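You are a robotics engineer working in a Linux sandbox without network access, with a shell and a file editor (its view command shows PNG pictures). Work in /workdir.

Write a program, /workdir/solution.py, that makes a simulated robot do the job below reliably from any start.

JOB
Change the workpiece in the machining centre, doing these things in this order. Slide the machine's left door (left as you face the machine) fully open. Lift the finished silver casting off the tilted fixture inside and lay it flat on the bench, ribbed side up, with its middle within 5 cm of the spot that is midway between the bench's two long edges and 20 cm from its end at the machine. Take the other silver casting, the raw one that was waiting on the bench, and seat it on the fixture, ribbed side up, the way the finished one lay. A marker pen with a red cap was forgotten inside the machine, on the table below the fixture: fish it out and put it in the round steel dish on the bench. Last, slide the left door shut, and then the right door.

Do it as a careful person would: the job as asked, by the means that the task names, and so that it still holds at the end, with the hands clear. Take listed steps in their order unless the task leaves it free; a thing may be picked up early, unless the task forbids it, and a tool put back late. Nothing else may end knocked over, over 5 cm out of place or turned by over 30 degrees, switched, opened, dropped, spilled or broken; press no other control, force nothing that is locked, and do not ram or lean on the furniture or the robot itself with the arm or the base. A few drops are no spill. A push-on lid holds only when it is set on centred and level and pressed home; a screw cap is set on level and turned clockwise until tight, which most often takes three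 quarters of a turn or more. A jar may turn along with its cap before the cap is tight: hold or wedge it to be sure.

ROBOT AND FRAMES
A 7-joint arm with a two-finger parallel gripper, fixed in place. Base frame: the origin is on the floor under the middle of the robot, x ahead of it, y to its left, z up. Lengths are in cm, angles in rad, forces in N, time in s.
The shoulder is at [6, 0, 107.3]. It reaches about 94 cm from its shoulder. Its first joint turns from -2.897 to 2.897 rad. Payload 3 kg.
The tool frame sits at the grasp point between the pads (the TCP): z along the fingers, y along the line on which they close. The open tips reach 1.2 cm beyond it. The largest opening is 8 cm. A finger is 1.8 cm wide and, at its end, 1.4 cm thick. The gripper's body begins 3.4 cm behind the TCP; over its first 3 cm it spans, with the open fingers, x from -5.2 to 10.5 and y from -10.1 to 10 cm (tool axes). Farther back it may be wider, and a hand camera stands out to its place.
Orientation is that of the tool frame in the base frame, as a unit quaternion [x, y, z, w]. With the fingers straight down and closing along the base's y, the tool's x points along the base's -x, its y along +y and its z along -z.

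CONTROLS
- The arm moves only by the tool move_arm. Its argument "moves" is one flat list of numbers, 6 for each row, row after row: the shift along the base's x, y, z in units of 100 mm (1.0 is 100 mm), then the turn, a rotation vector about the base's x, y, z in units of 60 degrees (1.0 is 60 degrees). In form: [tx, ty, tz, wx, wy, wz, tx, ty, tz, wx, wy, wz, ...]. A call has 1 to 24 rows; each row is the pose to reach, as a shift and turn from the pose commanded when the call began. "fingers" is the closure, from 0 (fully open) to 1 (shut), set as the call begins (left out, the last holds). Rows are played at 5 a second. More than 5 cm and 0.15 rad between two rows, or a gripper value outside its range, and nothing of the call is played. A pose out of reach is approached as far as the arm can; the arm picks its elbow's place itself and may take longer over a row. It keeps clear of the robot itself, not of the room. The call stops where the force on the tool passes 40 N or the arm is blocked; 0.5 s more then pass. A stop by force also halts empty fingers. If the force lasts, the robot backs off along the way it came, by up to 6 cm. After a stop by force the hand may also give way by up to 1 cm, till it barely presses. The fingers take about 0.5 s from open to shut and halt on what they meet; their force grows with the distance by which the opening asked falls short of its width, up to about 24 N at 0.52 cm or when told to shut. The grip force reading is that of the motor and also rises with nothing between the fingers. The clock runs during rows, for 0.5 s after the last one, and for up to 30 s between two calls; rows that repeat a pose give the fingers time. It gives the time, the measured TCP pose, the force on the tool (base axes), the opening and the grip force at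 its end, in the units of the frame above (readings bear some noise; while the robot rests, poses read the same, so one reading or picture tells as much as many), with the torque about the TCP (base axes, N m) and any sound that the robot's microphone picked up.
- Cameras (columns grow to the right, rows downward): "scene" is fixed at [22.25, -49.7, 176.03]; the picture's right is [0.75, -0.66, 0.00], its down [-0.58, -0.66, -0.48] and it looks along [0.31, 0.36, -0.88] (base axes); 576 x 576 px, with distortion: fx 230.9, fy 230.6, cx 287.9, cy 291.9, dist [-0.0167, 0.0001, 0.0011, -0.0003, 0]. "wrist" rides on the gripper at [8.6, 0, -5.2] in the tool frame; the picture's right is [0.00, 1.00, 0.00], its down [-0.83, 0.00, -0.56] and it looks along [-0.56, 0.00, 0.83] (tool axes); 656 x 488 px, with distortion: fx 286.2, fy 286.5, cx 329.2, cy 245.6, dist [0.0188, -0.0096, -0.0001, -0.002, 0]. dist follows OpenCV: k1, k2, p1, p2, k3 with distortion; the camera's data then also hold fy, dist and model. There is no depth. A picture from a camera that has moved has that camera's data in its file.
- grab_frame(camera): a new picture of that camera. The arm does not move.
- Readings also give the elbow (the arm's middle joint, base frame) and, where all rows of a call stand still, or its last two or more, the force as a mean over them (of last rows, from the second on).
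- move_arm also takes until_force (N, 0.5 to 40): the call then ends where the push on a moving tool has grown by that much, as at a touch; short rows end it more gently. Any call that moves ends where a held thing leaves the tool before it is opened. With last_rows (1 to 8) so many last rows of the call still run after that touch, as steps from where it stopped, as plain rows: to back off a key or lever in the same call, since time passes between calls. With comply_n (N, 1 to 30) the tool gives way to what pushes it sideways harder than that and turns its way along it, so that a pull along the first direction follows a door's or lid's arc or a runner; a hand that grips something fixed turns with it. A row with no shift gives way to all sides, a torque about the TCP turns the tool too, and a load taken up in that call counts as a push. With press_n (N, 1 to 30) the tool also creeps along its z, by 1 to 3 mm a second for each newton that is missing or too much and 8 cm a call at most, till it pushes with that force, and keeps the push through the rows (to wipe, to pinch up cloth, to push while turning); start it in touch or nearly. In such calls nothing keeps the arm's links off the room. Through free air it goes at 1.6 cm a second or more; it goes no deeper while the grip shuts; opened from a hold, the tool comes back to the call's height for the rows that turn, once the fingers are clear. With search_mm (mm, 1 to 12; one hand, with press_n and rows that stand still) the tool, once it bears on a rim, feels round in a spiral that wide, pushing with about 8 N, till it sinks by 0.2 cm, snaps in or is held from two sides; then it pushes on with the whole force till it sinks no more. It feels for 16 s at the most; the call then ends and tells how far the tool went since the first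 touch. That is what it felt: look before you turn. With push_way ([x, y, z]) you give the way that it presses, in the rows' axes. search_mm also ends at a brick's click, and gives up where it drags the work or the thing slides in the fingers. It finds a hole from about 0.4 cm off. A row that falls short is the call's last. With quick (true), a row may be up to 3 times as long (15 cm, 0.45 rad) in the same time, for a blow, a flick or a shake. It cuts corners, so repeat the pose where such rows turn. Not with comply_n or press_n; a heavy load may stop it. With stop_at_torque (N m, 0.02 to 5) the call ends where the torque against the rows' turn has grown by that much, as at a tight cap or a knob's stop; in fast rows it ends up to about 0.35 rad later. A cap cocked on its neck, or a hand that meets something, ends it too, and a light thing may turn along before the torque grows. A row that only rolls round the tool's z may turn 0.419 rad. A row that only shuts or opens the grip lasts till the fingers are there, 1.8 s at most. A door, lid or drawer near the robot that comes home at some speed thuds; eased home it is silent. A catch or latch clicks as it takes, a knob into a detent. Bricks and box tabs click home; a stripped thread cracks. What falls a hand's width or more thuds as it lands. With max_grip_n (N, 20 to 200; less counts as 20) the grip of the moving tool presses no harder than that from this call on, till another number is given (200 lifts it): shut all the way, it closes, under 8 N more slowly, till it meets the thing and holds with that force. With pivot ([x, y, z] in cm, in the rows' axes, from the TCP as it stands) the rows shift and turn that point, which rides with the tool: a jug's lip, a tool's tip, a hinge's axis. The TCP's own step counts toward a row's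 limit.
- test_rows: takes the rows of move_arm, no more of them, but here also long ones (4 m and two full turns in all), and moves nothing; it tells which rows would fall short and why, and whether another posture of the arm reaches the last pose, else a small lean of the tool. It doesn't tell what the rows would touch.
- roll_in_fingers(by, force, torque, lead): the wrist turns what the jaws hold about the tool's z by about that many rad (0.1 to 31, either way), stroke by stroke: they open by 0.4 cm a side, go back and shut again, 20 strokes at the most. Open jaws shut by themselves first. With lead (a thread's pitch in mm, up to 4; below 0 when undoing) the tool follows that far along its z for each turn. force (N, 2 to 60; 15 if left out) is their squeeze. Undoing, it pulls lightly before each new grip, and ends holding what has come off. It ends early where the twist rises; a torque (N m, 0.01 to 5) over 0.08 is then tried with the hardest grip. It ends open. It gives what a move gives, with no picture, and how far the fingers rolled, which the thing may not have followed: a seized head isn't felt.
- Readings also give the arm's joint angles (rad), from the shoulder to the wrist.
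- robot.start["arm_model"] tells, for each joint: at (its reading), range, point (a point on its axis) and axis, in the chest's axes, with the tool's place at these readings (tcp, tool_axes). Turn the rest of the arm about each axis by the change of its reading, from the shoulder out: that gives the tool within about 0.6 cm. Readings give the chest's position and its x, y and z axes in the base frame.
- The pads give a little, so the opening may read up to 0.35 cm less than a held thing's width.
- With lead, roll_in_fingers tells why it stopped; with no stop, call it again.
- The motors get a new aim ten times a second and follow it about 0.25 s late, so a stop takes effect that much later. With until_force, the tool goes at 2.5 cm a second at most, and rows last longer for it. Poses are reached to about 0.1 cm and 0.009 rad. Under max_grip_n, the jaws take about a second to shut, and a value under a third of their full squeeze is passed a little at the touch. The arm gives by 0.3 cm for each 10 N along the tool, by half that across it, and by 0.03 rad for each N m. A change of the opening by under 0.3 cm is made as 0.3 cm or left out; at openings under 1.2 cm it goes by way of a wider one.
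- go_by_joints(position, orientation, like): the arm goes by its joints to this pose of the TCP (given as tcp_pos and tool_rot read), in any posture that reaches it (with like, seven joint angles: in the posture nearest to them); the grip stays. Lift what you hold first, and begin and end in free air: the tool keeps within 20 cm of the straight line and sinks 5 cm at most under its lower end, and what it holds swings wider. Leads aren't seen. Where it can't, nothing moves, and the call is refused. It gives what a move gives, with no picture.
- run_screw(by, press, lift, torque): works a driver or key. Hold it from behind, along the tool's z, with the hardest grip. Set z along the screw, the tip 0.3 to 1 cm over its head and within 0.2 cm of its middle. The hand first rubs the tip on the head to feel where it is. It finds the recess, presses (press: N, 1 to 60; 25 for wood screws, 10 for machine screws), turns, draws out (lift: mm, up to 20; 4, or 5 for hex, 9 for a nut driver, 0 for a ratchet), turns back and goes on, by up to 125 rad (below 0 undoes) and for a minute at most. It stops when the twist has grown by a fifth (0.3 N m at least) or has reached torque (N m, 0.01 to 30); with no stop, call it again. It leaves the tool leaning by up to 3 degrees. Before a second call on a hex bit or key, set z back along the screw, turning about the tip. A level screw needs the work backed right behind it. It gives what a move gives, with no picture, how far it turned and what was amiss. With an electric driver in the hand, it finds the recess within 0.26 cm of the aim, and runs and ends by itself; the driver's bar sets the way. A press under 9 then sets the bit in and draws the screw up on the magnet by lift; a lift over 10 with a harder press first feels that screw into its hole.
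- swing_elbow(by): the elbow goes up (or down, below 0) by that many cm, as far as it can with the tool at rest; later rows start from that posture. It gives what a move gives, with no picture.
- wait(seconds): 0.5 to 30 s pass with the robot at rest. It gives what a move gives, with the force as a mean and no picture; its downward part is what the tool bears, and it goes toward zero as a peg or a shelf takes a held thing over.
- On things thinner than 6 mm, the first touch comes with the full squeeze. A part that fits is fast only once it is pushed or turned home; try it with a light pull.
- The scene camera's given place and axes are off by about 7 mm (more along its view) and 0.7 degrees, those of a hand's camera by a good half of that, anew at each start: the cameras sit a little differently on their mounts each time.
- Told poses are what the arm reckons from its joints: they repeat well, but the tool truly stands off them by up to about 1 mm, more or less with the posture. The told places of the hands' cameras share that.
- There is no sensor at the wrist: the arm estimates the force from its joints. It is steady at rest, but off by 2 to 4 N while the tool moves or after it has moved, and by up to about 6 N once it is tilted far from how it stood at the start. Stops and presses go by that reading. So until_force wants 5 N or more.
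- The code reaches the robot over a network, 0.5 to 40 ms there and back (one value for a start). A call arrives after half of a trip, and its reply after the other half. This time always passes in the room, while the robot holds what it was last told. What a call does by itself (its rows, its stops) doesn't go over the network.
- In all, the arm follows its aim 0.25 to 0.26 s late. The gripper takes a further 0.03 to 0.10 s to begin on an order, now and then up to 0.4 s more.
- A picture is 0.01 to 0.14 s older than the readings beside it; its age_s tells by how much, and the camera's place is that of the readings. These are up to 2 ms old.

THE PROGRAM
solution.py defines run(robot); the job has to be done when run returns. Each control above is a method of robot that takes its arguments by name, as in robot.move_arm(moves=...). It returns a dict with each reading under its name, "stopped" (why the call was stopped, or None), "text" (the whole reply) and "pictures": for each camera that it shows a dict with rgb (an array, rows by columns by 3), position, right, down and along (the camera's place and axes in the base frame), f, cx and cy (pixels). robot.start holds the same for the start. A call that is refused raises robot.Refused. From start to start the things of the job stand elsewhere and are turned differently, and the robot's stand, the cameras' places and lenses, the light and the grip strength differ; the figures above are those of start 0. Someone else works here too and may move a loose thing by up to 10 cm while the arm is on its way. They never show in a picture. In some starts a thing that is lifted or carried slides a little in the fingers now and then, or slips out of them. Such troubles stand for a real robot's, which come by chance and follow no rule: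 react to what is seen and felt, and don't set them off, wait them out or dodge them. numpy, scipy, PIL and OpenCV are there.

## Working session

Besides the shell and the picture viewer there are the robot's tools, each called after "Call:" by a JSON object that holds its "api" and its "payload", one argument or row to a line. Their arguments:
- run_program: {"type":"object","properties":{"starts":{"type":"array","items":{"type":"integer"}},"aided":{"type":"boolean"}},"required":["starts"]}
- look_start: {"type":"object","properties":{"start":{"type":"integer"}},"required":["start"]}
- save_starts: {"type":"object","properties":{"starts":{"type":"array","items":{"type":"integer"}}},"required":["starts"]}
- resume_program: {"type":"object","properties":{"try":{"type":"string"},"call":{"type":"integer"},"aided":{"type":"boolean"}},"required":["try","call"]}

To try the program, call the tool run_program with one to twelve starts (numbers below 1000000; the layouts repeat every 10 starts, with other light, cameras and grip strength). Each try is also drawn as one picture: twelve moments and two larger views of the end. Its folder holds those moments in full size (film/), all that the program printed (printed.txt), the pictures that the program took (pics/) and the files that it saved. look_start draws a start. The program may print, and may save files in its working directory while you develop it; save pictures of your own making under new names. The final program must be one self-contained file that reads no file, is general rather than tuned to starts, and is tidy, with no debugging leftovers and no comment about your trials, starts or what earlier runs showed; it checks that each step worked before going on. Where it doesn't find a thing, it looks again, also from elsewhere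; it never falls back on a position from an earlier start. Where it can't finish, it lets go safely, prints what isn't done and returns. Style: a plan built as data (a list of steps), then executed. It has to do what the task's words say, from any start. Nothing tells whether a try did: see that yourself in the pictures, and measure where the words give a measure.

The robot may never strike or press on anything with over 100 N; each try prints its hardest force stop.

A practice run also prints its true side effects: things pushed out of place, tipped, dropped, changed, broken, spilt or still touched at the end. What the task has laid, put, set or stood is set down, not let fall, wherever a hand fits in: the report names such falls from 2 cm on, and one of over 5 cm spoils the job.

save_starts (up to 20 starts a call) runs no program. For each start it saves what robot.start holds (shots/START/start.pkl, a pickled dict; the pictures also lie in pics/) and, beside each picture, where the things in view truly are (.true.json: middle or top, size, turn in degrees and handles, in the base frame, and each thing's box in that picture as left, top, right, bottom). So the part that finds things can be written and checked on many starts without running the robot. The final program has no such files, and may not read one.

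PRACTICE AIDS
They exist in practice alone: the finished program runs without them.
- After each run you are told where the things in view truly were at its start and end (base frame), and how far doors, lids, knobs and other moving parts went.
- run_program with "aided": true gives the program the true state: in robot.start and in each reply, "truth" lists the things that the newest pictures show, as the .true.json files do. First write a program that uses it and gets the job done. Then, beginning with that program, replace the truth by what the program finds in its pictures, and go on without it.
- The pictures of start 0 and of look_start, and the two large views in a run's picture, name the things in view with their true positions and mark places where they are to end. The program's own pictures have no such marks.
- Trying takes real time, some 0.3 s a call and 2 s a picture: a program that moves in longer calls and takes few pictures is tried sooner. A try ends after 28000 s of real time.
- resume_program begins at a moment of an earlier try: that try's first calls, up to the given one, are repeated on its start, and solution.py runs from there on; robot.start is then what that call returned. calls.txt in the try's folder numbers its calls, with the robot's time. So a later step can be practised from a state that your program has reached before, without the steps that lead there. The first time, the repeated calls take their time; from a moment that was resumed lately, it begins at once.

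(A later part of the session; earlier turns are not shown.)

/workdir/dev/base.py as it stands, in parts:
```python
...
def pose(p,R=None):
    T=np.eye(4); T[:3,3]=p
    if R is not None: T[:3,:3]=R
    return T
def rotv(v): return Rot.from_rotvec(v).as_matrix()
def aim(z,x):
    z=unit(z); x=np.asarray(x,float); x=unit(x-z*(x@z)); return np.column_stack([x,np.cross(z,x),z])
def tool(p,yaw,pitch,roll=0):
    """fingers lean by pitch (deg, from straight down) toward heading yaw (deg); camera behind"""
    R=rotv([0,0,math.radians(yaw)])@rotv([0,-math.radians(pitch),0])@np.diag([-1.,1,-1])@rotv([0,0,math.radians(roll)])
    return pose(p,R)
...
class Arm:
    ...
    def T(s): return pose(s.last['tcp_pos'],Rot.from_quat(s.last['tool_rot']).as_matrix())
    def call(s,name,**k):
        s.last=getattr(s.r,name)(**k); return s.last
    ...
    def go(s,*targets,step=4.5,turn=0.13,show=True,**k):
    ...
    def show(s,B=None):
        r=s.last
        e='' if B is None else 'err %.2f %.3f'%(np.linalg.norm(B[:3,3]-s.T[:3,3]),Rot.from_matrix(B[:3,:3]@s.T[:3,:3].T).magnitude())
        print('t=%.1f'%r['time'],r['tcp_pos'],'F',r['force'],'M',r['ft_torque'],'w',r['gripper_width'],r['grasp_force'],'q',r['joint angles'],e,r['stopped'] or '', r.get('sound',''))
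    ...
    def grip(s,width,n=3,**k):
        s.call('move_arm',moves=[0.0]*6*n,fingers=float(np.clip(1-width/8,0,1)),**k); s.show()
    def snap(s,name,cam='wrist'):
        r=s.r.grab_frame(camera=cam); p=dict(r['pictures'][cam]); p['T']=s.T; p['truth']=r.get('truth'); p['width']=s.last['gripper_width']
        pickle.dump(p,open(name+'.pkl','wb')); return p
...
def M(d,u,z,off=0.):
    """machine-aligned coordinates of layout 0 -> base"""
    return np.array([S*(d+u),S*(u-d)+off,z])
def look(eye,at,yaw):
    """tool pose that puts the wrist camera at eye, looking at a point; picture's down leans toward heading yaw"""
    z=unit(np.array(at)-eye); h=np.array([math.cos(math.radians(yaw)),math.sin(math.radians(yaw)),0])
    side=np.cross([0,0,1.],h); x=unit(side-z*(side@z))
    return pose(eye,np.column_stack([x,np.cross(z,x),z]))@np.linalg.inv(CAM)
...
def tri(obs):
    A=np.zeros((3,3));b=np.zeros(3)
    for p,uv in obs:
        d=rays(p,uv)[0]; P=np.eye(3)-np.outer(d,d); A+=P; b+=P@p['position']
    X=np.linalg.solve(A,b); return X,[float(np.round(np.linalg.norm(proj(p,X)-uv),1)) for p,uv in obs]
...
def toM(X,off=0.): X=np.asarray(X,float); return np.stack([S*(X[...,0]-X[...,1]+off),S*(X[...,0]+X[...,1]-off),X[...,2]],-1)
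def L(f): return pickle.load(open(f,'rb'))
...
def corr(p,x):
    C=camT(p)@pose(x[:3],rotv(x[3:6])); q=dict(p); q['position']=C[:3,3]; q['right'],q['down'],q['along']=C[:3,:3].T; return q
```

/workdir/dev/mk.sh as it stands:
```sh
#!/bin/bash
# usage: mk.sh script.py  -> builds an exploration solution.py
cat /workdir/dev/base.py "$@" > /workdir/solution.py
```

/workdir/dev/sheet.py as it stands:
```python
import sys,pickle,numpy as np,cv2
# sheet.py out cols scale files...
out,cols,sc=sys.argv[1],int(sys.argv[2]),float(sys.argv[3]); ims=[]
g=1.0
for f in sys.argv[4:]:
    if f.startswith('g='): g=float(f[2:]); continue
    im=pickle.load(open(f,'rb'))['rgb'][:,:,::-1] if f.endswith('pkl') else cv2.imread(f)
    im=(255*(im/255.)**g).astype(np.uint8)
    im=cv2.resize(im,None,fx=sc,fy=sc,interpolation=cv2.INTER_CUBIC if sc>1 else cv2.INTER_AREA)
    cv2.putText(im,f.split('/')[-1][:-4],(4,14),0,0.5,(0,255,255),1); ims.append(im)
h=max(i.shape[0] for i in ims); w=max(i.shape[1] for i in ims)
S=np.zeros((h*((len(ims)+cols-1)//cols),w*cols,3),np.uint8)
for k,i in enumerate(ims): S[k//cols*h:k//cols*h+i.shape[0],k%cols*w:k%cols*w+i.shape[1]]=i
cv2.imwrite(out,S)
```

View /workdir/v/a.png

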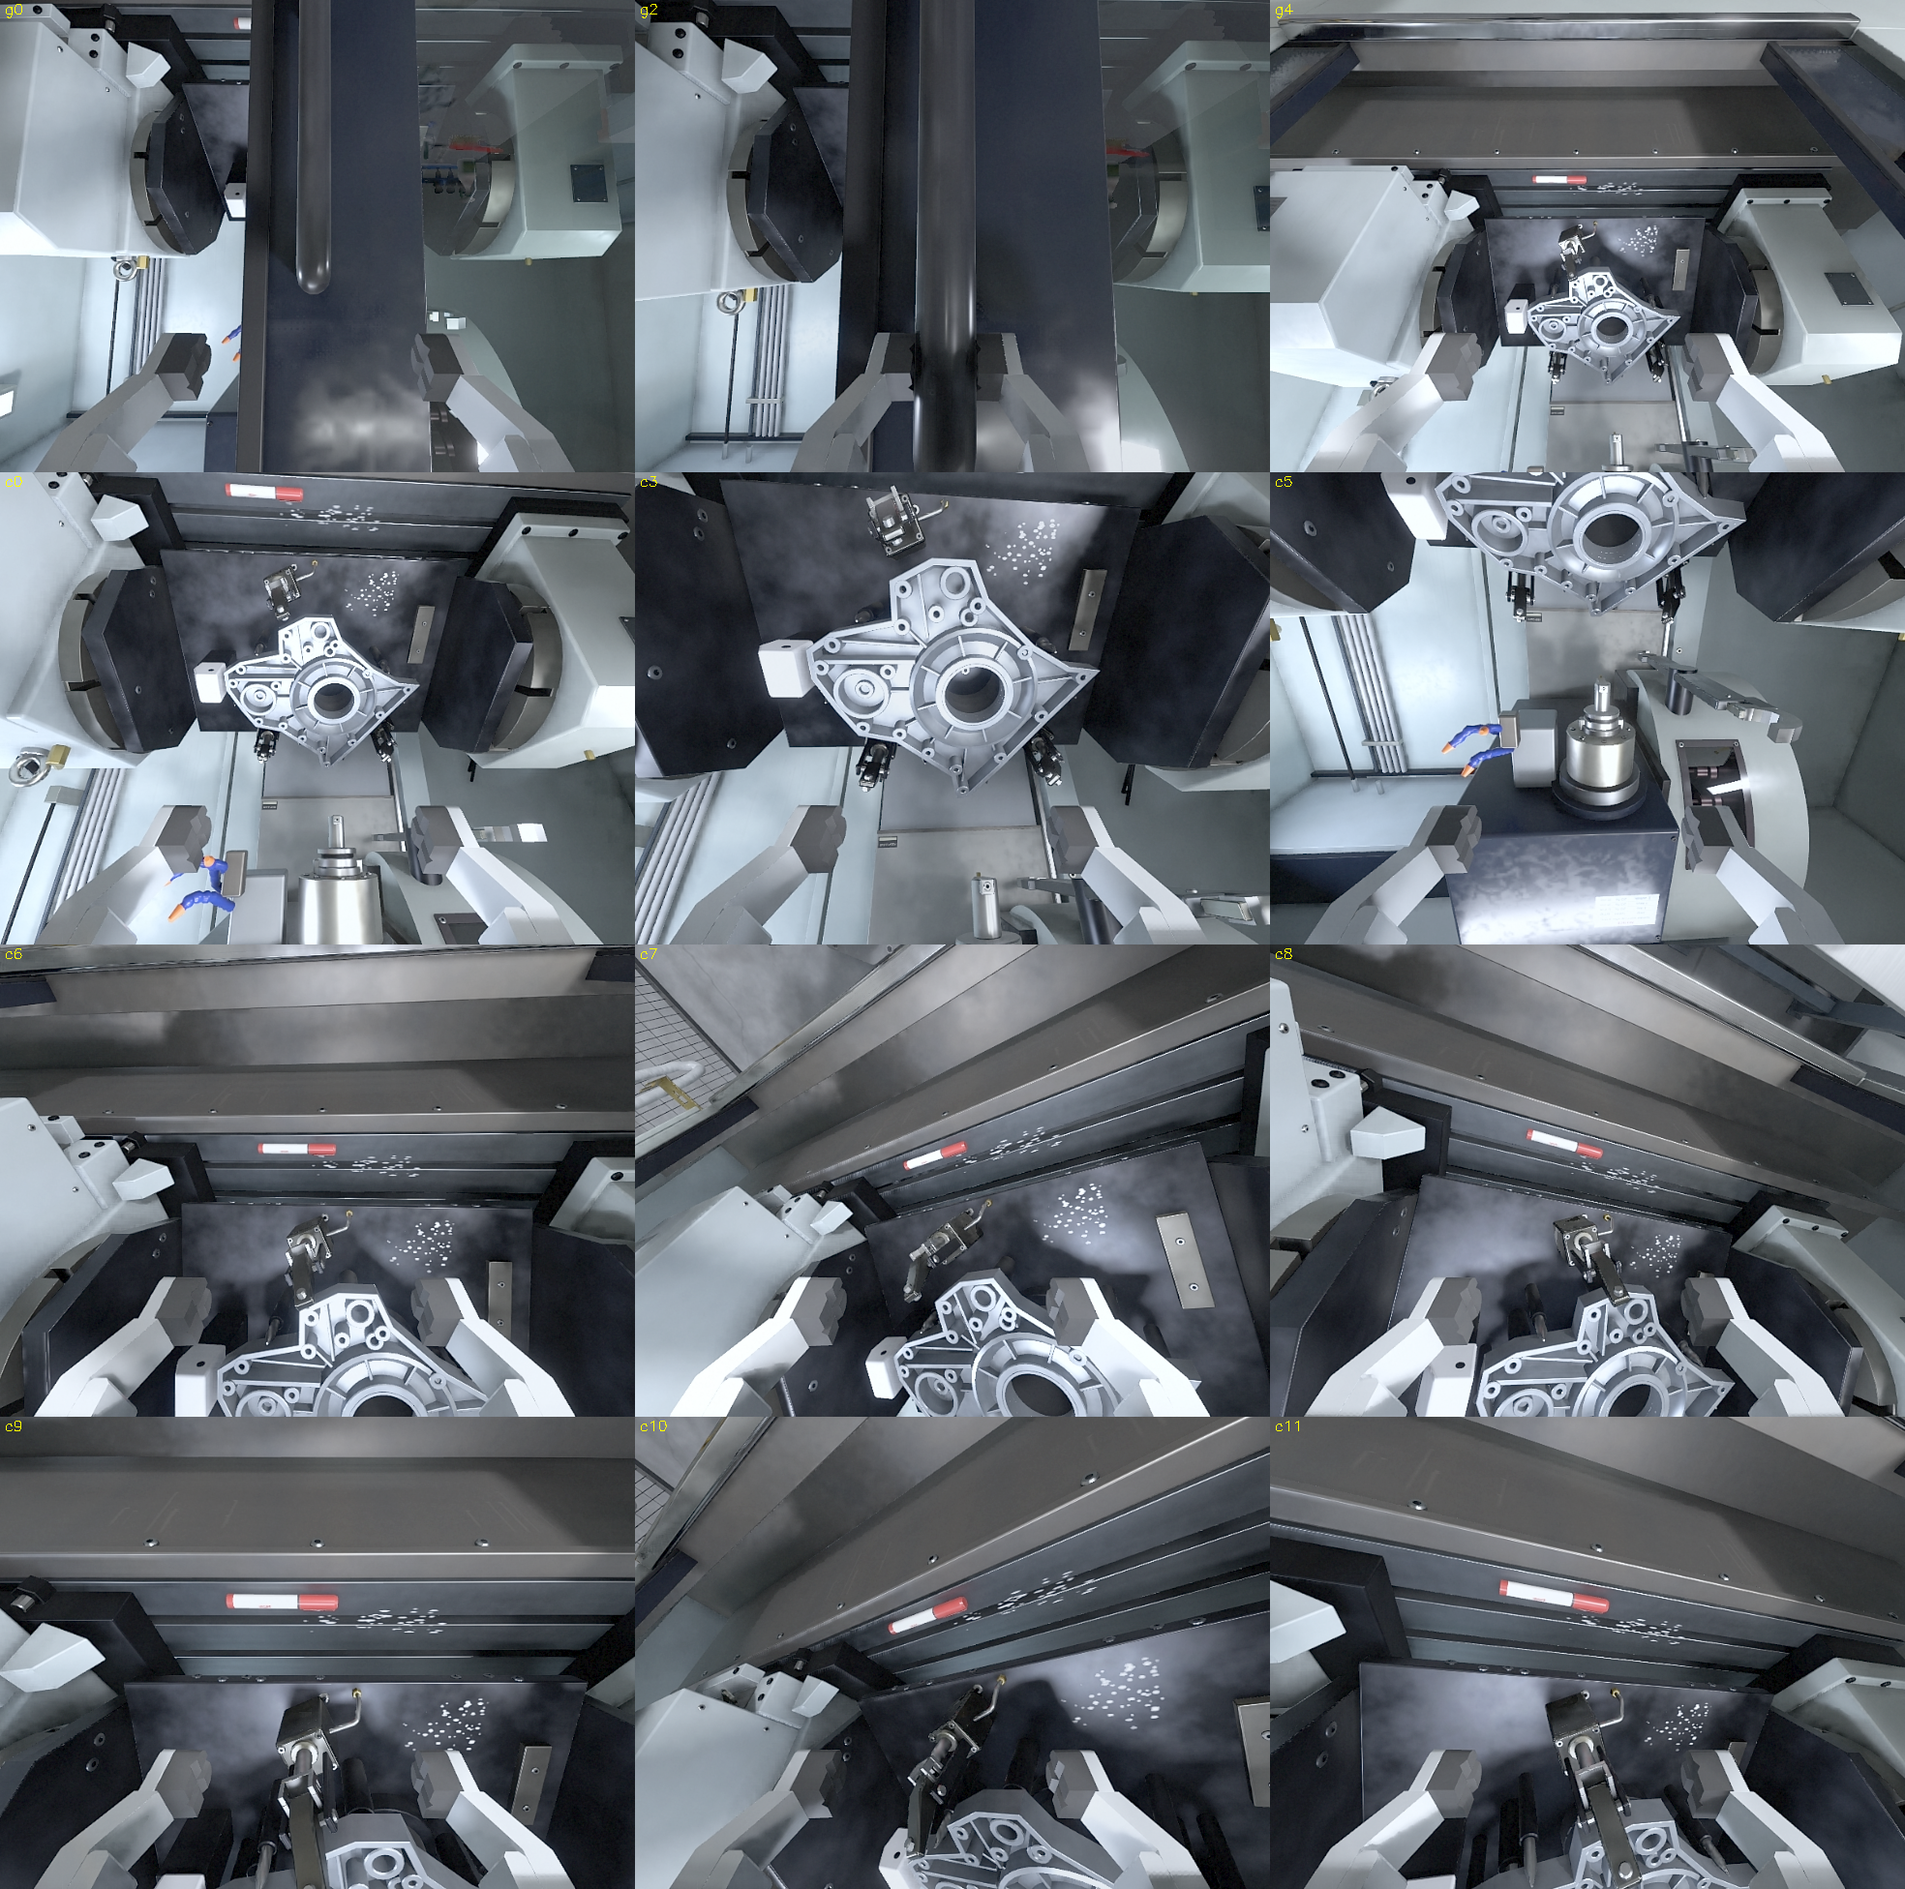

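```bash
cd /workdir/dev; cat > t5.py <<'EOF'
from base import *
import itertools
np.set_printoptions(precision=1,suppress=True,linewidth=150)
x,H=L('cal0.pkl')
R='../runs/005_start0/'
names='g0 g2 g4 c0 c3 c5 c6 c7 c8 c9 c10 c11'.split()
P={n:corr(L(R+n+'.pkl'),x) for n in names}
o={n:np.array([i%3*656,i//3*488]) for i,n in enumerate(names)}
def t(name,**k):
    X,e=tri([(P[n],np.array(v)*1968/1932-o[n]) for n,v in k.items()]); print(name,toM(X),e)
t('clamp bolt',c6=(305,1313),c8=(1641,1312),c11=(1653,1899))
t('plate corner R',c9=(127,1707),c6=(185,1222),c11=(1380,1687),c8=(1443,1194))
t('plate corner L',c9=(593,1708),c6=(539,1225),c7=(1216,1158),c8=(1755,1250))
t('brass',c9=(362,1717),c10=(1015,1704),c11=(1639,1717),c6=(353,1231))
t('clamp body corner',c9=(285,1776),c11=(1581,1779),c6=(294,1255))
t('cover screw',c9=(321,1565),c10=(946,1580),c11=(1619,1569),c6=(327,1125))
t('cover screw2',c9=(153,1564),c10=(851,1629),c11=(1438,1526),c6=(217,1126))
t('white tip',c9=(105,1686),c8=(1445,1160),c6=(175,1203),c10=(850,1713))
t('riser corner',c9=(133,1632),c11=(1405,1581),c8=(1472,1124))
t('pen end',c9=(342,1626),c10=(980,1627),c11=(1631,1630),c6=(340,1166))
t('pen end2',c9=(230,1624),c10=(902,1651),c11=(1522,1610),c6=(262,1164))
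t('pin',c6=(271,1363),c8=(1565,1360),c11=(1557,1908))
t('tool tip',c0=(341,828),c3=(998,890),c5=(1627,688),g4=(1637,439))
t('nozzle',c0=(173,932),c5=(1484,787))
t('head corner',c5=(1700,843),c0=(400,1000))
t('door L corner',g4=(1787,62),c6=(594,995),c8=(1813,1104))
t('door R corner',g4=(1378,60),c6=(57,1016),c7=(768,1125))
t('rail end',g4=(1885,20),c8=(1890,1098))
t('bracket L',c0=(534,652),g4=(1782,300))
t('housing edge',g4=(1434,168),c6=(0,1114))
EOF
python3 t5.py
```

```text
clamp bolt [ 63.5  21.9 120.6] [1.1, 1.8, 3.7]
plate corner R [ 70.4  -1.8 100.4] [0.9, 0.4, 0.6, 1.1]
plate corner L [ 69.8  55.5 100.6] [2.0, 0.9, 1.6, 1.9]
brass [ 70.2  27.  102.1] [1.0, 0.3, 0.8, 1.2]
clamp body corner [ 67.1  18.7 110.5] [4.0, 7.4, 2.6]
cover screw [58.3 22.2 88. ] [0.8, 0.1, 0.2, 0.8]
cover screw2 [57.9  2.7 88.9] [0.3, 0.8, 2.0, 1.0]
white tip [ 65.6  -1.8 100.3] [2.6, 5.1, 3.1, 1.3]
riser corner [62.1  0.2 94.2] [9.8, 8.4, 3.5]
pen end [63.5 24.8 93.1] [0.9, 1.7, 1.3, 0.7]
pen end2 [62.9 11.2 93.3] [0.6, 1.2, 0.7, 0.5]
pin [ 74.3  17.1 120.5] [1.6, 1.1, 3.6]
tool tip [ 87.   31.2 146. ] [0.4, 2.3, 1.7, 2.1]
nozzle [ 75.7   9.7 158. ] [0.2, 0.2]
head corner [ 65.4  35.8 160.4] [22.4, 31.2]
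door L corner [42.  64.1 79.1] [1.6, 4.2, 4.3]
door R corner [ 41.3 -24.5  79.8] [2.0, 1.8, 1.8]
rail end [34.9 80.7 79.2] [5.7, 4.9]
bracket L [ 65.6  58.5 124. ] [2.5, 2.0]
housing edge [ 46.3  -4.8 110.7] [10.9, 21.2]
```

```bash
cd /workdir/dev; cat >> t5.py <<'EOF'
Rf=rotv([0,0,math.radians(-135)])@rotv([math.radians(35),0,0]); C=np.array([78.7,-37.9,125.5])
def tc(name,**k):
    X,e=tri([(P[n],np.array(v)*1968/1932-o[n]) for n,v in k.items()]); print(name,(X-C)@Rf,e)
tc('rclamp',c0=(267,767),c3=(880,797),c5=(1541,625),g4=(1577,385))
tc('lclamp',c0=(392,768),c3=(1068,792),c5=(1693,622),g4=(1684,382))
tc('fclamp',c6=(305,1325),c8=(1643,1322))
tc('pin',c6=(271,1363),c8=(1565,1360),c11=(1557,1908))
tc('white',c0=(228,673),c3=(824,649),c6=(228,1369))
tc('tool tip',c0=(341,828),c3=(998,890),c5=(1627,688),g4=(1637,439))
tc('plate',c9=(127,1707),c6=(185,1222),c11=(1380,1687),c8=(1443,1194))
pl=np.array([(424,46),(468,46),(492,150),(685,299),(808,328),(921,525),(921,612),(851,661),(675,697),(675,798),(568,857),(455,857),(412,768),(268,648),(135,572),(32,562)])
pl=np.c_[-19+pl[:,0]*.04,18-pl[:,1]*.04]; m=cv2.moments(pl.astype(np.float32)); print(m['m00'],m['m10']/m['m00'],m['m01']/m['m00']); print(pl.round(2).tolist())
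EOF
python3 t5.py | tail -9
cat > e4.py <<'EOF'
def run(robot):
    a=Arm(robot)
    a.go(tool(M(22,13,145),-45,0))
    g=tool(M(33.2,26.8,136),-45,50)
    back=lambda T,s: T@pose([0,0,-s])
    a.go(back(g,10),g); a.grip(0,4)
    a.go(*[tool(M(33.2,u,136),-45+(u-26.8)*0.5,50) for u in (30,40,50,60,69)],step=2)
    a.go(tool(M(33.2,75,136),-45+21,50),step=0.3,until_force=25); print(toM(a.T[:3,3]))
    a.call('wait',seconds=0.5); a.show(); print(toM(a.T[:3,3]))
    a.grip(8,3); a.go(back(a.T,10))
    a.go(tool(M(25,25,145),-45,20))
    F=pose([78.7,-37.9,125.5],rotv([0,0,math.radians(-135)])@rotv([math.radians(35),0,0]))
    th=math.radians(-5.5); c,s=math.cos(th),math.sin(th)
    G=pose([-1.9+4.47*c,-1+4.47*s,1.1],aim([0,0,-1],[s,-c,0]))
    a.go(back(F@G,22),fingers=1-2.6/8); a.snap('p0'); a.go(back(F@G,12)); a.snap('p1'); a.go(back(F@G,4)); a.call('wait',seconds=0.5); a.show(); a.snap('p2')
    a.go(F@G,step=1,until_force=10); a.call('wait',seconds=0.5); a.show(); a.snap('p3')
    a.grip(0,4); a.snap('p4')
    a.go(back(F@G,3),step=0.5); a.call('wait',seconds=1); a.show(); a.snap('p5')
    a.go(back(F@G,9.7),step=1); a.call('wait',seconds=1); a.show(); a.snap('p6'); a.snap('s0','scene')
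    a.go(pose(M(-35,5,0))@a.T,step=2); a.call('wait',seconds=1); a.show(); a.snap('p7')
    a.go(tool(M(28,45,130),15,0),step=3); a.call('wait',seconds=1); a.show(); a.snap('p8')
    a.go(tool(M(0,70,100),45,0),tool(M(0,81,79),45,0),step=3); a.call('wait',seconds=1); a.show(); a.snap('p9')
    a.go(tool(M(0,81,73),45,0),step=0.5,until_force=14); a.call('wait',seconds=1); a.show(); a.snap('p10')
    a.grip(2.6); a.go(back(a.T,5),tool(M(0,65,105),45,0)); a.snap('p11')
    a.go(tool(M(25,40,140),0,10),tool(M(35,25,145),-45,20))
    for i,(eye,at,yaw) in enumerate([((45,25,145),(84,28,124),-45),((50,40,142),(84,28,124),-60),((48,8,142),(84,28,124),-25),((58,25,142),(84,28,124),-45),((48,25,130),(84,28,124),-45),((58,35,138),(84,28,124),-60),((58,18,138),(84,28,124),-30)]):
        a.go(look(M(*eye),M(*at),yaw)); a.call('wait',seconds=0.5); a.snap('c%d'%i)
    a.go(tool(M(35,25,145),-45,20))
EOF
./mk.sh e4.py
```

```text
rclamp [11.2  8.4  6.7] [2.0, 2.6, 0.3, 0.7]
lclamp [-13.7  10.8   3.8] [1.6, 1.4, 0.5, 1.1]
fclamp [  7.  -17.5   7.5] [0.1, 0.0]
pin [11.8 -9.5  0.6] [1.6, 1.1, 3.6]
white [18.2 -6.8 -2. ] [0.5, 0.9, 0.3]
tool tip [-2.3 15.5 14.2] [0.4, 2.3, 1.7, 2.1]
plate [ 30.6 -24.3 -13.7] [0.9, 0.4, 0.6, 1.1]
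595.5767947847366 1.1130861816394015 -1.3906057063107464
[[-2.04, 16.16], [-0.28, 16.16], [0.68, 12.0], [8.4, 6.04], [13.32, 4.88], [17.84, -3.0], [17.84, -6.48], [15.04, -8.44], [8.0, -9.88], [8.0, -13.92], [3.72, -16.28], [-0.8, -16.28], [-2.52, -12.72], [-8.28, -7.92], [-13.6, -4.88], [-17.72, -4.48]]
```

Call:
{"api": "run_program", "payload": {
  "starts": [0],
  "aided": true
}}

```text
start 0: the program ran to its end; ended at 94 s after 67 calls; force stops 0; side effects: none; picture: runs/006_start0/film.png
truly, at the start (base frame, cm): left machine door middle [62.4, 6.0, 145.3], slid to 0.0 (shut 0.0, open 44.8); timing cover casting middle [78.7, -37.9, 125.5], turned -135.0 degrees; robot bench top [36.4, 105.0, 72.0], turned -135.0 degrees; raw timing cover middle [19.1, 70.1, 73.5], turned -135.0 degrees; fixture seat top [79.3, -38.6, 124.3], turned -135.0 degrees; marker pen middle [57.6, -32.3, 92.9], turned 45.0 degrees; chip dish middle [47.4, 34.6, 74.1], turned -135.0 degrees; right machine door middle [-8.3, -64.7, 145.3], slid to 44.8 (shut 0.0, open 44.8); front fixture clamp middle [61.1, -30.6, 117.7], turned to 72.0 degrees (shut 0.0, open 72.0)
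truly, at the end (base frame, cm): left machine door middle [94.1, 37.7, 145.3], slid to 44.8 (shut 0.0, open 44.8); timing cover casting middle [56.2, 60.0, 73.5], turned -38.0 degrees; robot bench top [36.4, 105.0, 72.0], turned -135.0 degrees; raw timing cover middle [19.1, 70.1, 73.5], turned -135.0 degrees; fixture seat top [79.3, -38.6, 124.3], turned -135.0 degrees; marker pen middle [57.6, -32.3, 92.9], turned 45.0 degrees; chip dish middle [47.4, 34.6, 74.1], turned -135.0 degrees; right machine door middle [-8.3, -64.7, 145.3], slid to 44.8 (shut 0.0, open 44.8); front fixture clamp middle [61.1, -30.6, 117.7], turned to 72.0 degrees (shut 0.0, open 72.0)
truly, parts that move: left machine door slides from 0 (shut) to 448 (open) mm: 0 at the start, 0 to 448 on the way, 448 at the end; right machine door slides from 0 (shut) to 448 (open) mm: 448 at the start, 448 to 448 on the way, 448 at the end; front fixture clamp turns from 0 (shut) to 72 (open) degrees: 72 at the start, 72 to 72 on the way, 72 at the end; front piston rod slides from 0 (shut) to 13 (open) mm: 13.3 at the start, 13.3 to 13.3 on the way, 13.3 at the end; spindle turns from 0 (shut) to 360 (open) degrees: 0 at the start, 0 to 0 on the way, 0 at the end; right fixture clamp turns from 0 (shut) to 72 (open) degrees: 72 at the start, 72 to 72 on the way, 72 at the end; left fixture clamp turns from 0 (shut) to 72 (open) degrees: 72 at the start, 72 to 72 on the way, 72 at the end; right piston rod slides from 0 (shut) to 13 (open) mm: 13.3 at the start, 13.3 to 13.3 on the way, 13.3 at the end
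[-1.1, 0.0, -12.8] M [0.01, -0.17, 0.18] w 1.3 24.3 q [0.267, -0.239, -0.009, 1.744, -0.002, 1.634, -0.002]   
t=58.8 [57.31, 57.23, 79.03] F [0.1, 0.1, -12.0] M [0.18, -0.26, 0.01] w 1.3 24.7 q [0.705, 1.101, 0.216, 1.079, -0.222, 0.988, 0.143] err 0.06 0.012  
t=60.3 [57.28, 57.16, 78.87] F [0.9, 0.1, -11.3] M [0.08, -0.25, 0.0] w 1.3 23.8 q [0.705, 1.101, 0.216, 1.082, -0.222, 0.988, 0.143]   
t=63.2 [57.33, 57.27, 74.78] F [0.8, -1.5, -8.8] M [0.32, 0.09, 0.19] w 1.3 24.3 q [0.721, 1.194, 0.201, 1.019, -0.23, 0.951, 0.145] err 1.78 0.005 stopped in row 12: the force on the tool changed by as much as was asked; the commanded pose now lies on the row's line, as far along as the tool got 
t=64.7 [57.33, 57.26, 74.78] F [1.2, 0.0, -7.7] M [0.17, 0.21, 0.18] w 1.3 23.7 q [0.721, 1.194, 0.201, 1.021, -0.229, 0.951, 0.145]   
t=66.1 [57.33, 57.26, 74.78] F [1.0, -1.1, -1.0] M [0.39, -0.06, 0.13] w 2.6 0.1 q [0.721, 1.194, 0.201, 1.019, -0.229, 0.951, 0.145]   
t=68.4 [45.88, 45.93, 104.87] F [0.4, 0.1, -1.1] M [0.23, -0.02, -0.01] w 2.6 0.0 q [0.562, 0.204, 0.314, 1.874, -0.073, 1.066, 0.12] err 0.16 0.005  
t=72.7 [42.55, -7.02, 145.09] F [1.1, 1.6, -1.2] M [0.15, -0.03, -0.12] w 2.6 0.2 q [0.012, -0.515, -0.033, 1.658, -0.265, 1.74, 0.693] err 0.16 0.010  
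t=74.3 [56.9, -20.85, 144.35] F [1.0, 0.3, -0.8] M [0.31, 0.15, 0.12] w 2.6 0.1 q [-0.035, -0.147, -0.262, 1.412, -0.201, 1.421, 0.414] err 0.13 0.008  
t=76.7 [67.93, -16.22, 141.86] F [-1.3, -0.2, 0.5] M [0.15, -0.19, 0.08] w 2.6 0.0 q [0.021, 0.319, -0.201, 0.86, -0.367, 1.667, 0.85] err 0.30 0.006  
t=79.6 [49.18, -31.25, 142.04] F [-0.4, 1.0, -0.4] M [0.03, -0.18, 0.08] w 2.6 0.1 q [-0.084, -0.319, -0.485, 1.656, 0.056, 1.239, -0.272] err 0.15 0.005  
t=82.2 [66.27, -29.68, 140.24] F [0.1, 0.3, 1.0] M [0.29, 0.05, 0.13] w 2.6 0.0 q [-0.18, 0.419, -0.466, 0.759, 0.19, 1.627, 0.185] err 0.04 0.009  
t=84.8 [59.03, -22.55, 132.62] F [0.1, -0.3, -0.7] M [0.13, -0.2, 0.07] w 2.6 0.2 q [0.079, -0.349, -0.375, 2.049, -0.616, 0.719, 0.71] err 0.06 0.005  
t=87.3 [70.57, -24.99, 137.67] F [-1.4, -0.4, 0.1] M [0.19, -0.06, 0.23] w 2.6 0.1 q [-0.003, 0.391, -0.421, 0.915, -0.148, 1.468, 0.672] err 0.26 0.009  
t=89.8 [62.81, -32.47, 137.6] F [-0.5, 1.8, -1.6] M [0.09, -0.27, -0.03] w 2.6 0.0 q [-0.171, 0.089, -0.401, 1.353, 0.141, 1.21, -0.134] err 0.09 0.007  
t=93.7 [42.48, -7.14, 144.93] F [-1.7, 0.3, 0.2] M [0.11, -0.21, 0.3] w 2.6 0.0 q [-0.089, -0.522, 0.014, 1.672, -0.215, 1.719, 0.649] err 0.11 0.006
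```

```bash
cd /workdir/runs/006_start0; sed -n 4,28p printed.txt | sed 's/ q \[[^]]*\]//' | cut -c1-150; python3 ../../dev/sheet.py ../../v/a.png 3 1 g=0.7 p2.pkl p4.pkl p6.pkl p9.pkl p10.pkl p11.pkl g=0.5 c0.pkl c1.pkl c2.pkl
```

```text
t=12.0 [72.2, 25.11, 136.01] F [-4.7, -4.9, -1.9] M [0.23, -0.5, 0.16] w 2.2 24.0 err 0.22 0.011  
t=15.2 [74.23, 27.09, 136.01] F [-7.1, -5.2, -2.0] M [0.11, -0.76, 0.34] w 2.2 24.5 err 3.36 0.016 stopped in row 14: the force on the tool changed by
[ 33.33301367  71.64405907 136.01      ]
t=16.2 [74.23, 27.09, 136.01] F [-6.4, -4.5, -2.1] M [0.17, -0.83, 0.24] w 2.2 24.2   
[ 33.33301367  71.64405907 136.01      ]
t=18.2 [74.23, 27.1, 136.02] F [-1.3, -1.1, -2.0] M [0.06, -0.63, 0.25] w 8.01 0.0   
t=19.4 [67.38, 30.43, 142.31] F [0.0, 0.6, 0.0] M [0.39, 0.03, 0.26] w 8.01 0.2 err 0.18 0.003  
t=22.1 [35.34, -0.01, 145.01] F [-1.0, -0.9, -0.8] M [0.39, -0.12, 0.2] w 8.01 0.0 err 0.02 0.007  
t=25.4 [66.75, -29.45, 143.71] F [-0.5, 0.4, -0.9] M [0.07, -0.12, 0.18] w 2.6 0.0 err 0.13 0.007  
t=27.3 [70.78, -33.61, 135.27] F [-0.2, 0.8, 0.4] M [0.16, -0.14, 0.23] w 2.6 0.1 err 0.15 0.007  
t=28.4 [74.0, -36.77, 128.91] F [0.5, 0.9, -3.2] M [0.1, -0.33, 0.09] w 2.6 0.0 err 0.06 0.009  
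t=29.4 [73.99, -36.75, 128.92] F [-0.1, 0.5, -2.7] M [0.07, -0.37, 0.18] w 2.6 0.0   
t=31.6 [75.66, -38.43, 125.51] F [-0.5, 0.7, 0.4] M [0.16, -0.15, 0.23] w 2.6 0.1 err 0.08 0.006  
t=32.6 [75.65, -38.42, 125.54] F [-0.5, 0.5, 0.4] M [0.16, -0.17, 0.22] w 2.6 0.1   
t=34.1 [75.66, -38.42, 125.55] F [-0.8, 0.8, -0.3] M [0.24, -0.46, -0.01] w 1.32 24.0   
t=37.3 [74.35, -37.32, 128.09] F [1.9, -0.4, -12.6] M [0.17, 0.36, 0.18] w 1.3 23.8 err 0.13 0.011  
t=38.8 [74.37, -37.3, 128.07] F [1.9, -0.3, -12.6] M [0.17, 0.36, 0.13] w 1.3 24.2   
t=40.8 [71.74, -34.43, 133.49] F [-0.2, -0.3, -14.6] M [0.03, -0.13, 0.18] w 1.3 23.8 err 0.09 0.004  
t=42.3 [71.73, -34.44, 133.51] F [-0.2, 1.2, -13.7] M [-0.05, -0.04, 0.12] w 1.3 23.6   
t=47.2 [50.49, -6.13, 133.54] F [0.9, -0.4, -14.3] M [-0.04, -0.02, 0.28] w 1.32 23.9 err 0.05 0.000  
t=48.7 [50.49, -6.13, 133.51] F [1.0, -0.5, -13.8] M [0.01, -0.03, 0.21] w 1.32 23.7   
t=51.2 [51.66, 11.99, 130.0] F [0.4, -0.5, -12.1] M [0.26, -0.1, 0.07] w 1.3 24.0 err 0.05 0.014  
t=52.7 [51.65, 11.98, 130.01] F [-1.1, 0.0, -12.8] M [0.01, -0.17, 0.18] w 1.3 24.3   
t=58.8 [57.31, 57.23, 79.03] F [0.1, 0.1, -12.0] M [0.18, -0.26, 0.01] w 1.3 24.7 err 0.06 0.012  
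t=60.3 [57.28, 57.16, 78.87] F [0.9, 0.1, -11.3] M [0.08, -0.25, 0.0] w 1.3 23.8   
```

View /workdir/v/a.png

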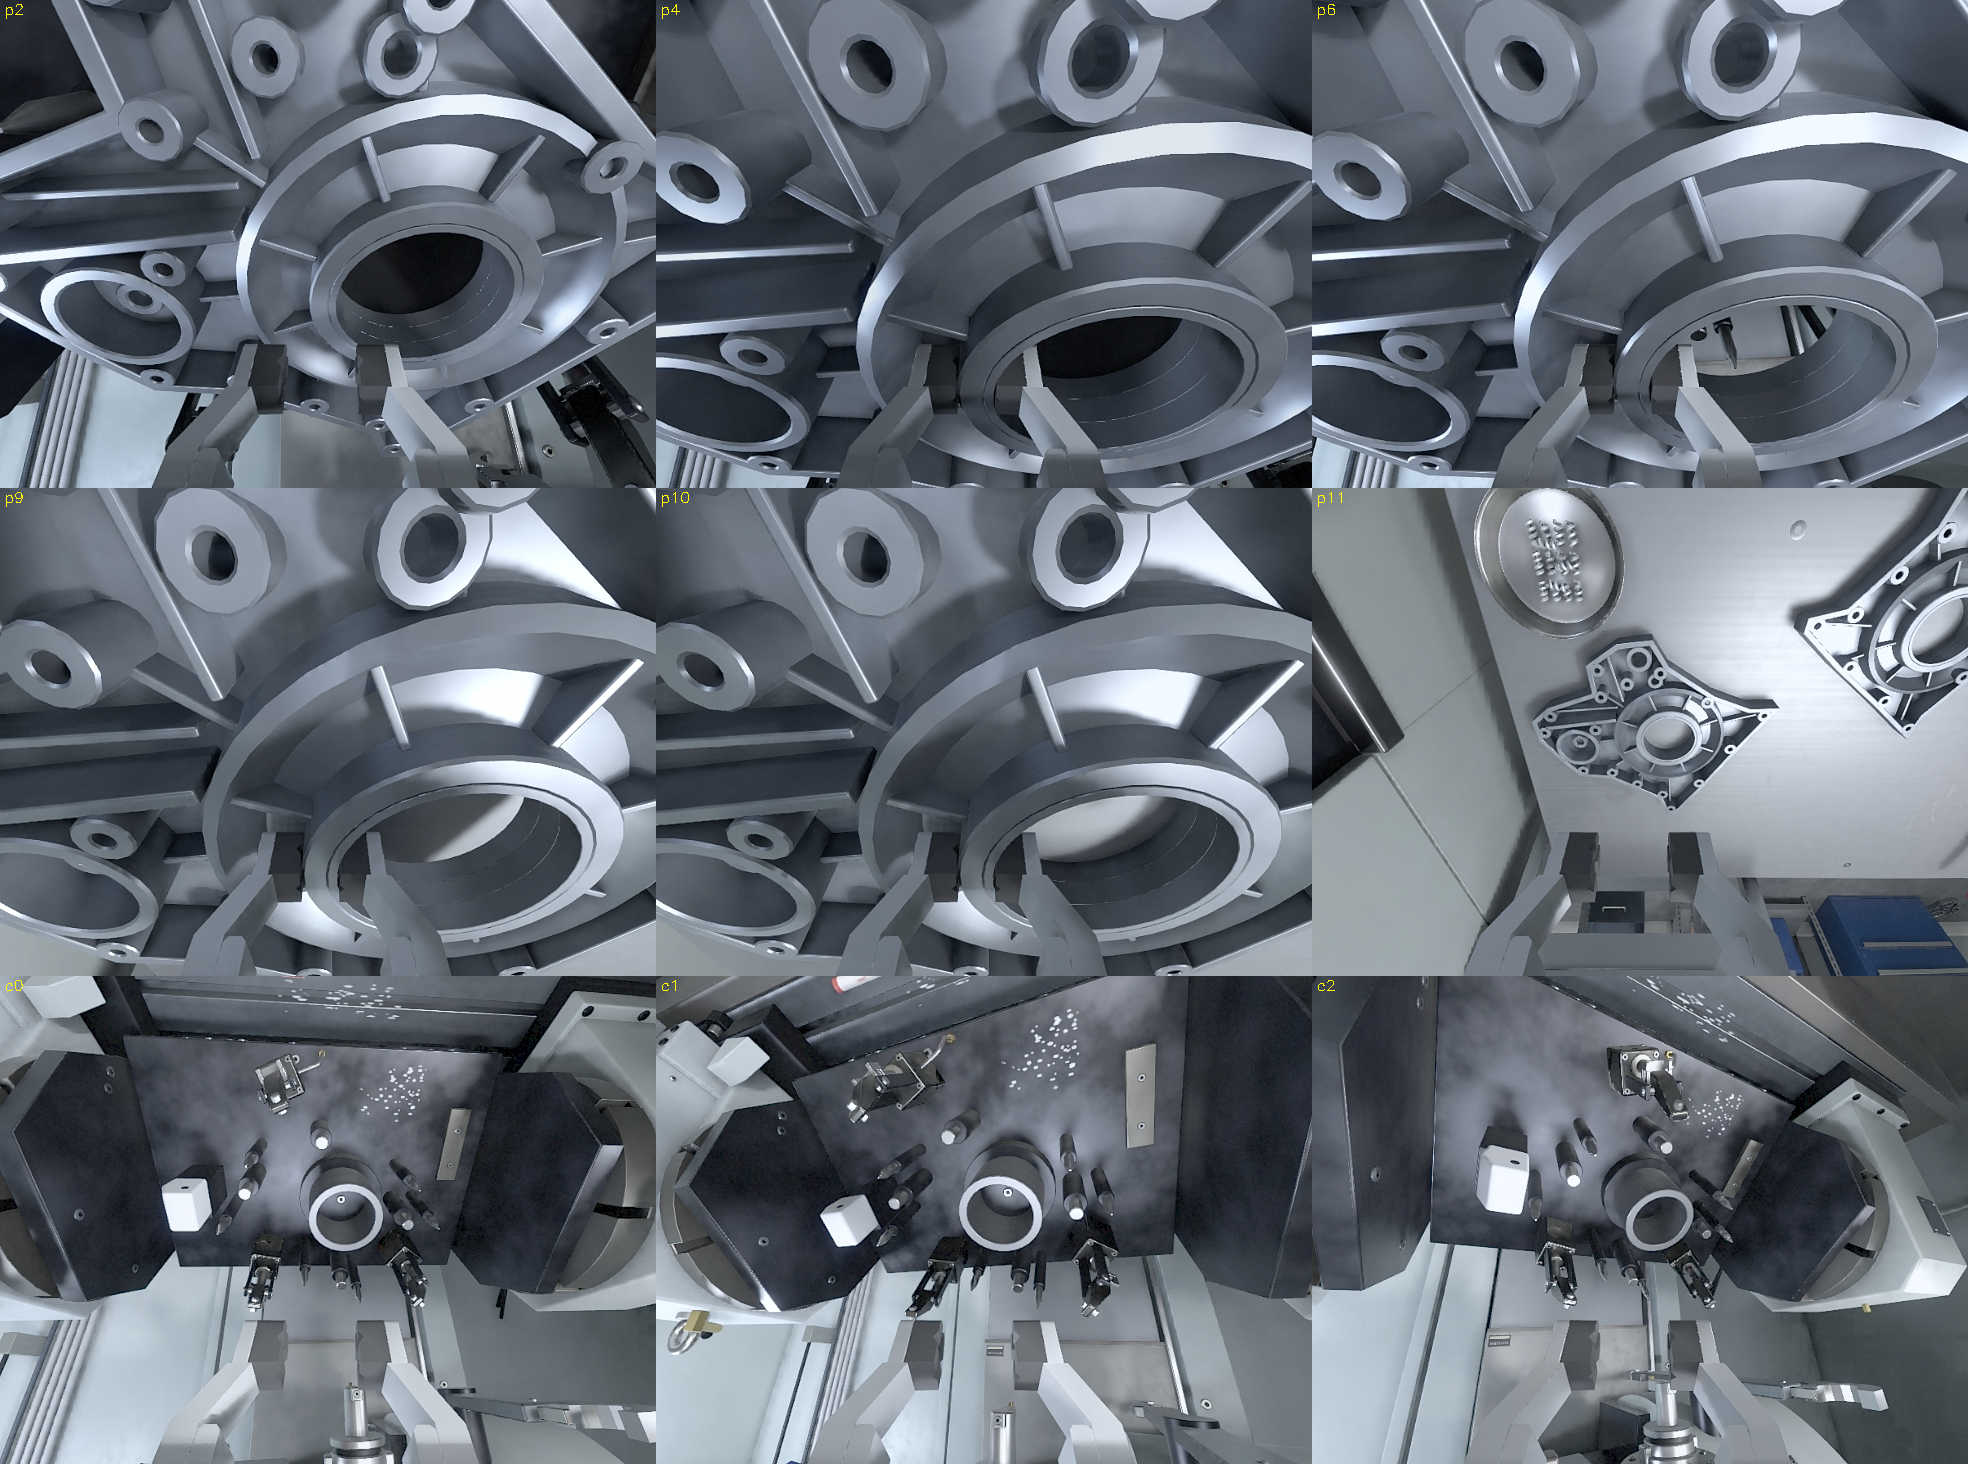

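```bash
cd /workdir/dev; sed -n 8,14p ../runs/006_start0/calls.txt; tail -2 ../runs/006_start0/calls.txt; cat > e5.py <<'EOF'
def run(robot):
    a=Arm(robot)
    back=lambda T,s: T@pose([0,0,-s])
    a.go(tool(M(22,13,145),-45,0))
    g=tool(M(33.2,26.8,136),-45,50)
    a.go(back(g,10),g); a.grip(0,4)
    a.go(*[tool(M(33.2,u,136),-45+(u-26.8)*0.5,50) for u in (30,40,50,60,69)],step=2)
    a.go(tool(M(33.2,75,136),-45+21,50),step=0.3,until_force=25)
    a.grip(8,3); a.go(back(a.T,10))
    a.go(tool(M(25,25,145),-45,20))
    F=pose([78.7,-37.9,125.5],rotv([0,0,math.radians(-135)])@rotv([math.radians(35),0,0]))
    th=math.radians(-5.5); c,s=math.cos(th),math.sin(th)
    def grasp(flip,lean): return pose([-1.9+4.47*c,-1+4.47*s,1.15],aim([0,0,-1],[s,-c,0])@rotv([0,math.radians(lean),0])@rotv([0,0,math.pi*flip]))
    G=grasp(1,-20)
    print((F@G)[:3,2])
    if (F@G)[2,2]<-0.8: G=grasp(1,20)
    print((F@G)[:3,2])
    up=lambda h:F@pose([0,0,h])@G
    def test(*Ts):
        A=a.T; mv=[]
        for B in Ts: mv+=list((B[:3,3]-A[:3,3])/10)+list(Rot.from_matrix(B[:3,:3]@A[:3,:3].T).as_rotvec()/(math.pi/3))
        r=robot.test_rows(moves=[float(x) for x in mv]); print({k:v for k,v in r.items() if k!='truth'})
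    test(tool(M(35,25,145),-45,30,-90),tool(M(45,25,140),-45,40,-179),up(10),up(0))
    test(tool(M(35,25,145),-45,30,90),tool(M(45,25,140),-45,40,179),up(10),up(0))
    test(tool(M(20,55,125),20,0),tool(M(0,87,75),45,0),tool(M(0,95,75),45,0))
    a.go(tool(M(35,25,145),-45,30,-90),tool(M(45,25,140),-45,40,-179),fingers=1-2.6/8)
    a.go(up(12)); a.snap('p1'); a.go(up(4))
    a.go(up(0),step=1,until_force=10); a.call('wait',seconds=0.5); a.show(); a.snap('p3')
    a.grip(0,4); a.snap('p4')
    a.go(up(3),step=0.5); a.go(up(9.7),step=1); a.call('wait',seconds=1); a.show(); a.snap('p6'); a.snap('s0','scene')
    a.go(pose(M(-35,5,0))@a.T,step=2); a.snap('p7')
    flat=lambda p,yaw: pose(p,rotv([0,0,math.radians(yaw)]))@G
    a.go(flat(M(28,45,130),-75),step=3)
    a.go(flat(M(0,70,100),-45),flat(M(0,92,78),-40),step=3); a.call('wait',seconds=1); a.show(); a.snap('p9')
    a.go(flat(M(0,92,72.5),-40),step=0.5,until_force=14); a.call('wait',seconds=1); a.show(); a.snap('p10')
    a.grip(2.6); a.go(pose([0,0,5])@a.T,flat(M(0,65,105),-45)); a.snap('p11')
    B=pose([19.1,70.1,73.5],rotv([0,0,math.radians(-135)])); G=grasp(1,0)
    a.go(flat(M(-20,62,100),-90)); a.go(B@pose([0,0,12])@G,B@pose([0,0,3])@G); a.snap('q1')
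    a.go(B@G,step=1,until_force=10); a.snap('q2'); a.grip(0,4); a.snap('q3')
    a.go(B@pose([0,0,4])@G,step=1); a.snap('q4')
    a.go(B@pose([0,-5,25])@G,flat(M(5,55,120),-100),flat(M(28,45,135),-110),pose(M(-35,5,0))@up(9.7),step=3); a.snap('q5')
    a.go(up(9.7),step=2); a.snap('q6'); a.go(up(4),step=1)
    a.go(up(-0.5),step=0.4,until_force=16); a.call('wait',seconds=0.5); a.show(); print(np.linalg.inv(F)@a.T@np.linalg.inv(G)); a.snap('q7')
    a.grip(2.6); a.snap('q8'); a.go(up(12)); a.snap('q9')
    a.go(tool(M(45,25,140),-45,40,-179),tool(M(35,25,145),-45,30,-90),tool(M(25,25,145),-45,20))
EOF
./mk.sh e5.py
```

```text
8 19.4 s move_arm
9 22.1 s move_arm
10 25.4 s move_arm
11 25.4 s grab_frame
12 27.3 s move_arm
13 27.3 s grab_frame
14 28.4 s move_arm
66 90.8 s grab_frame
67 93.7 s move_arm
```

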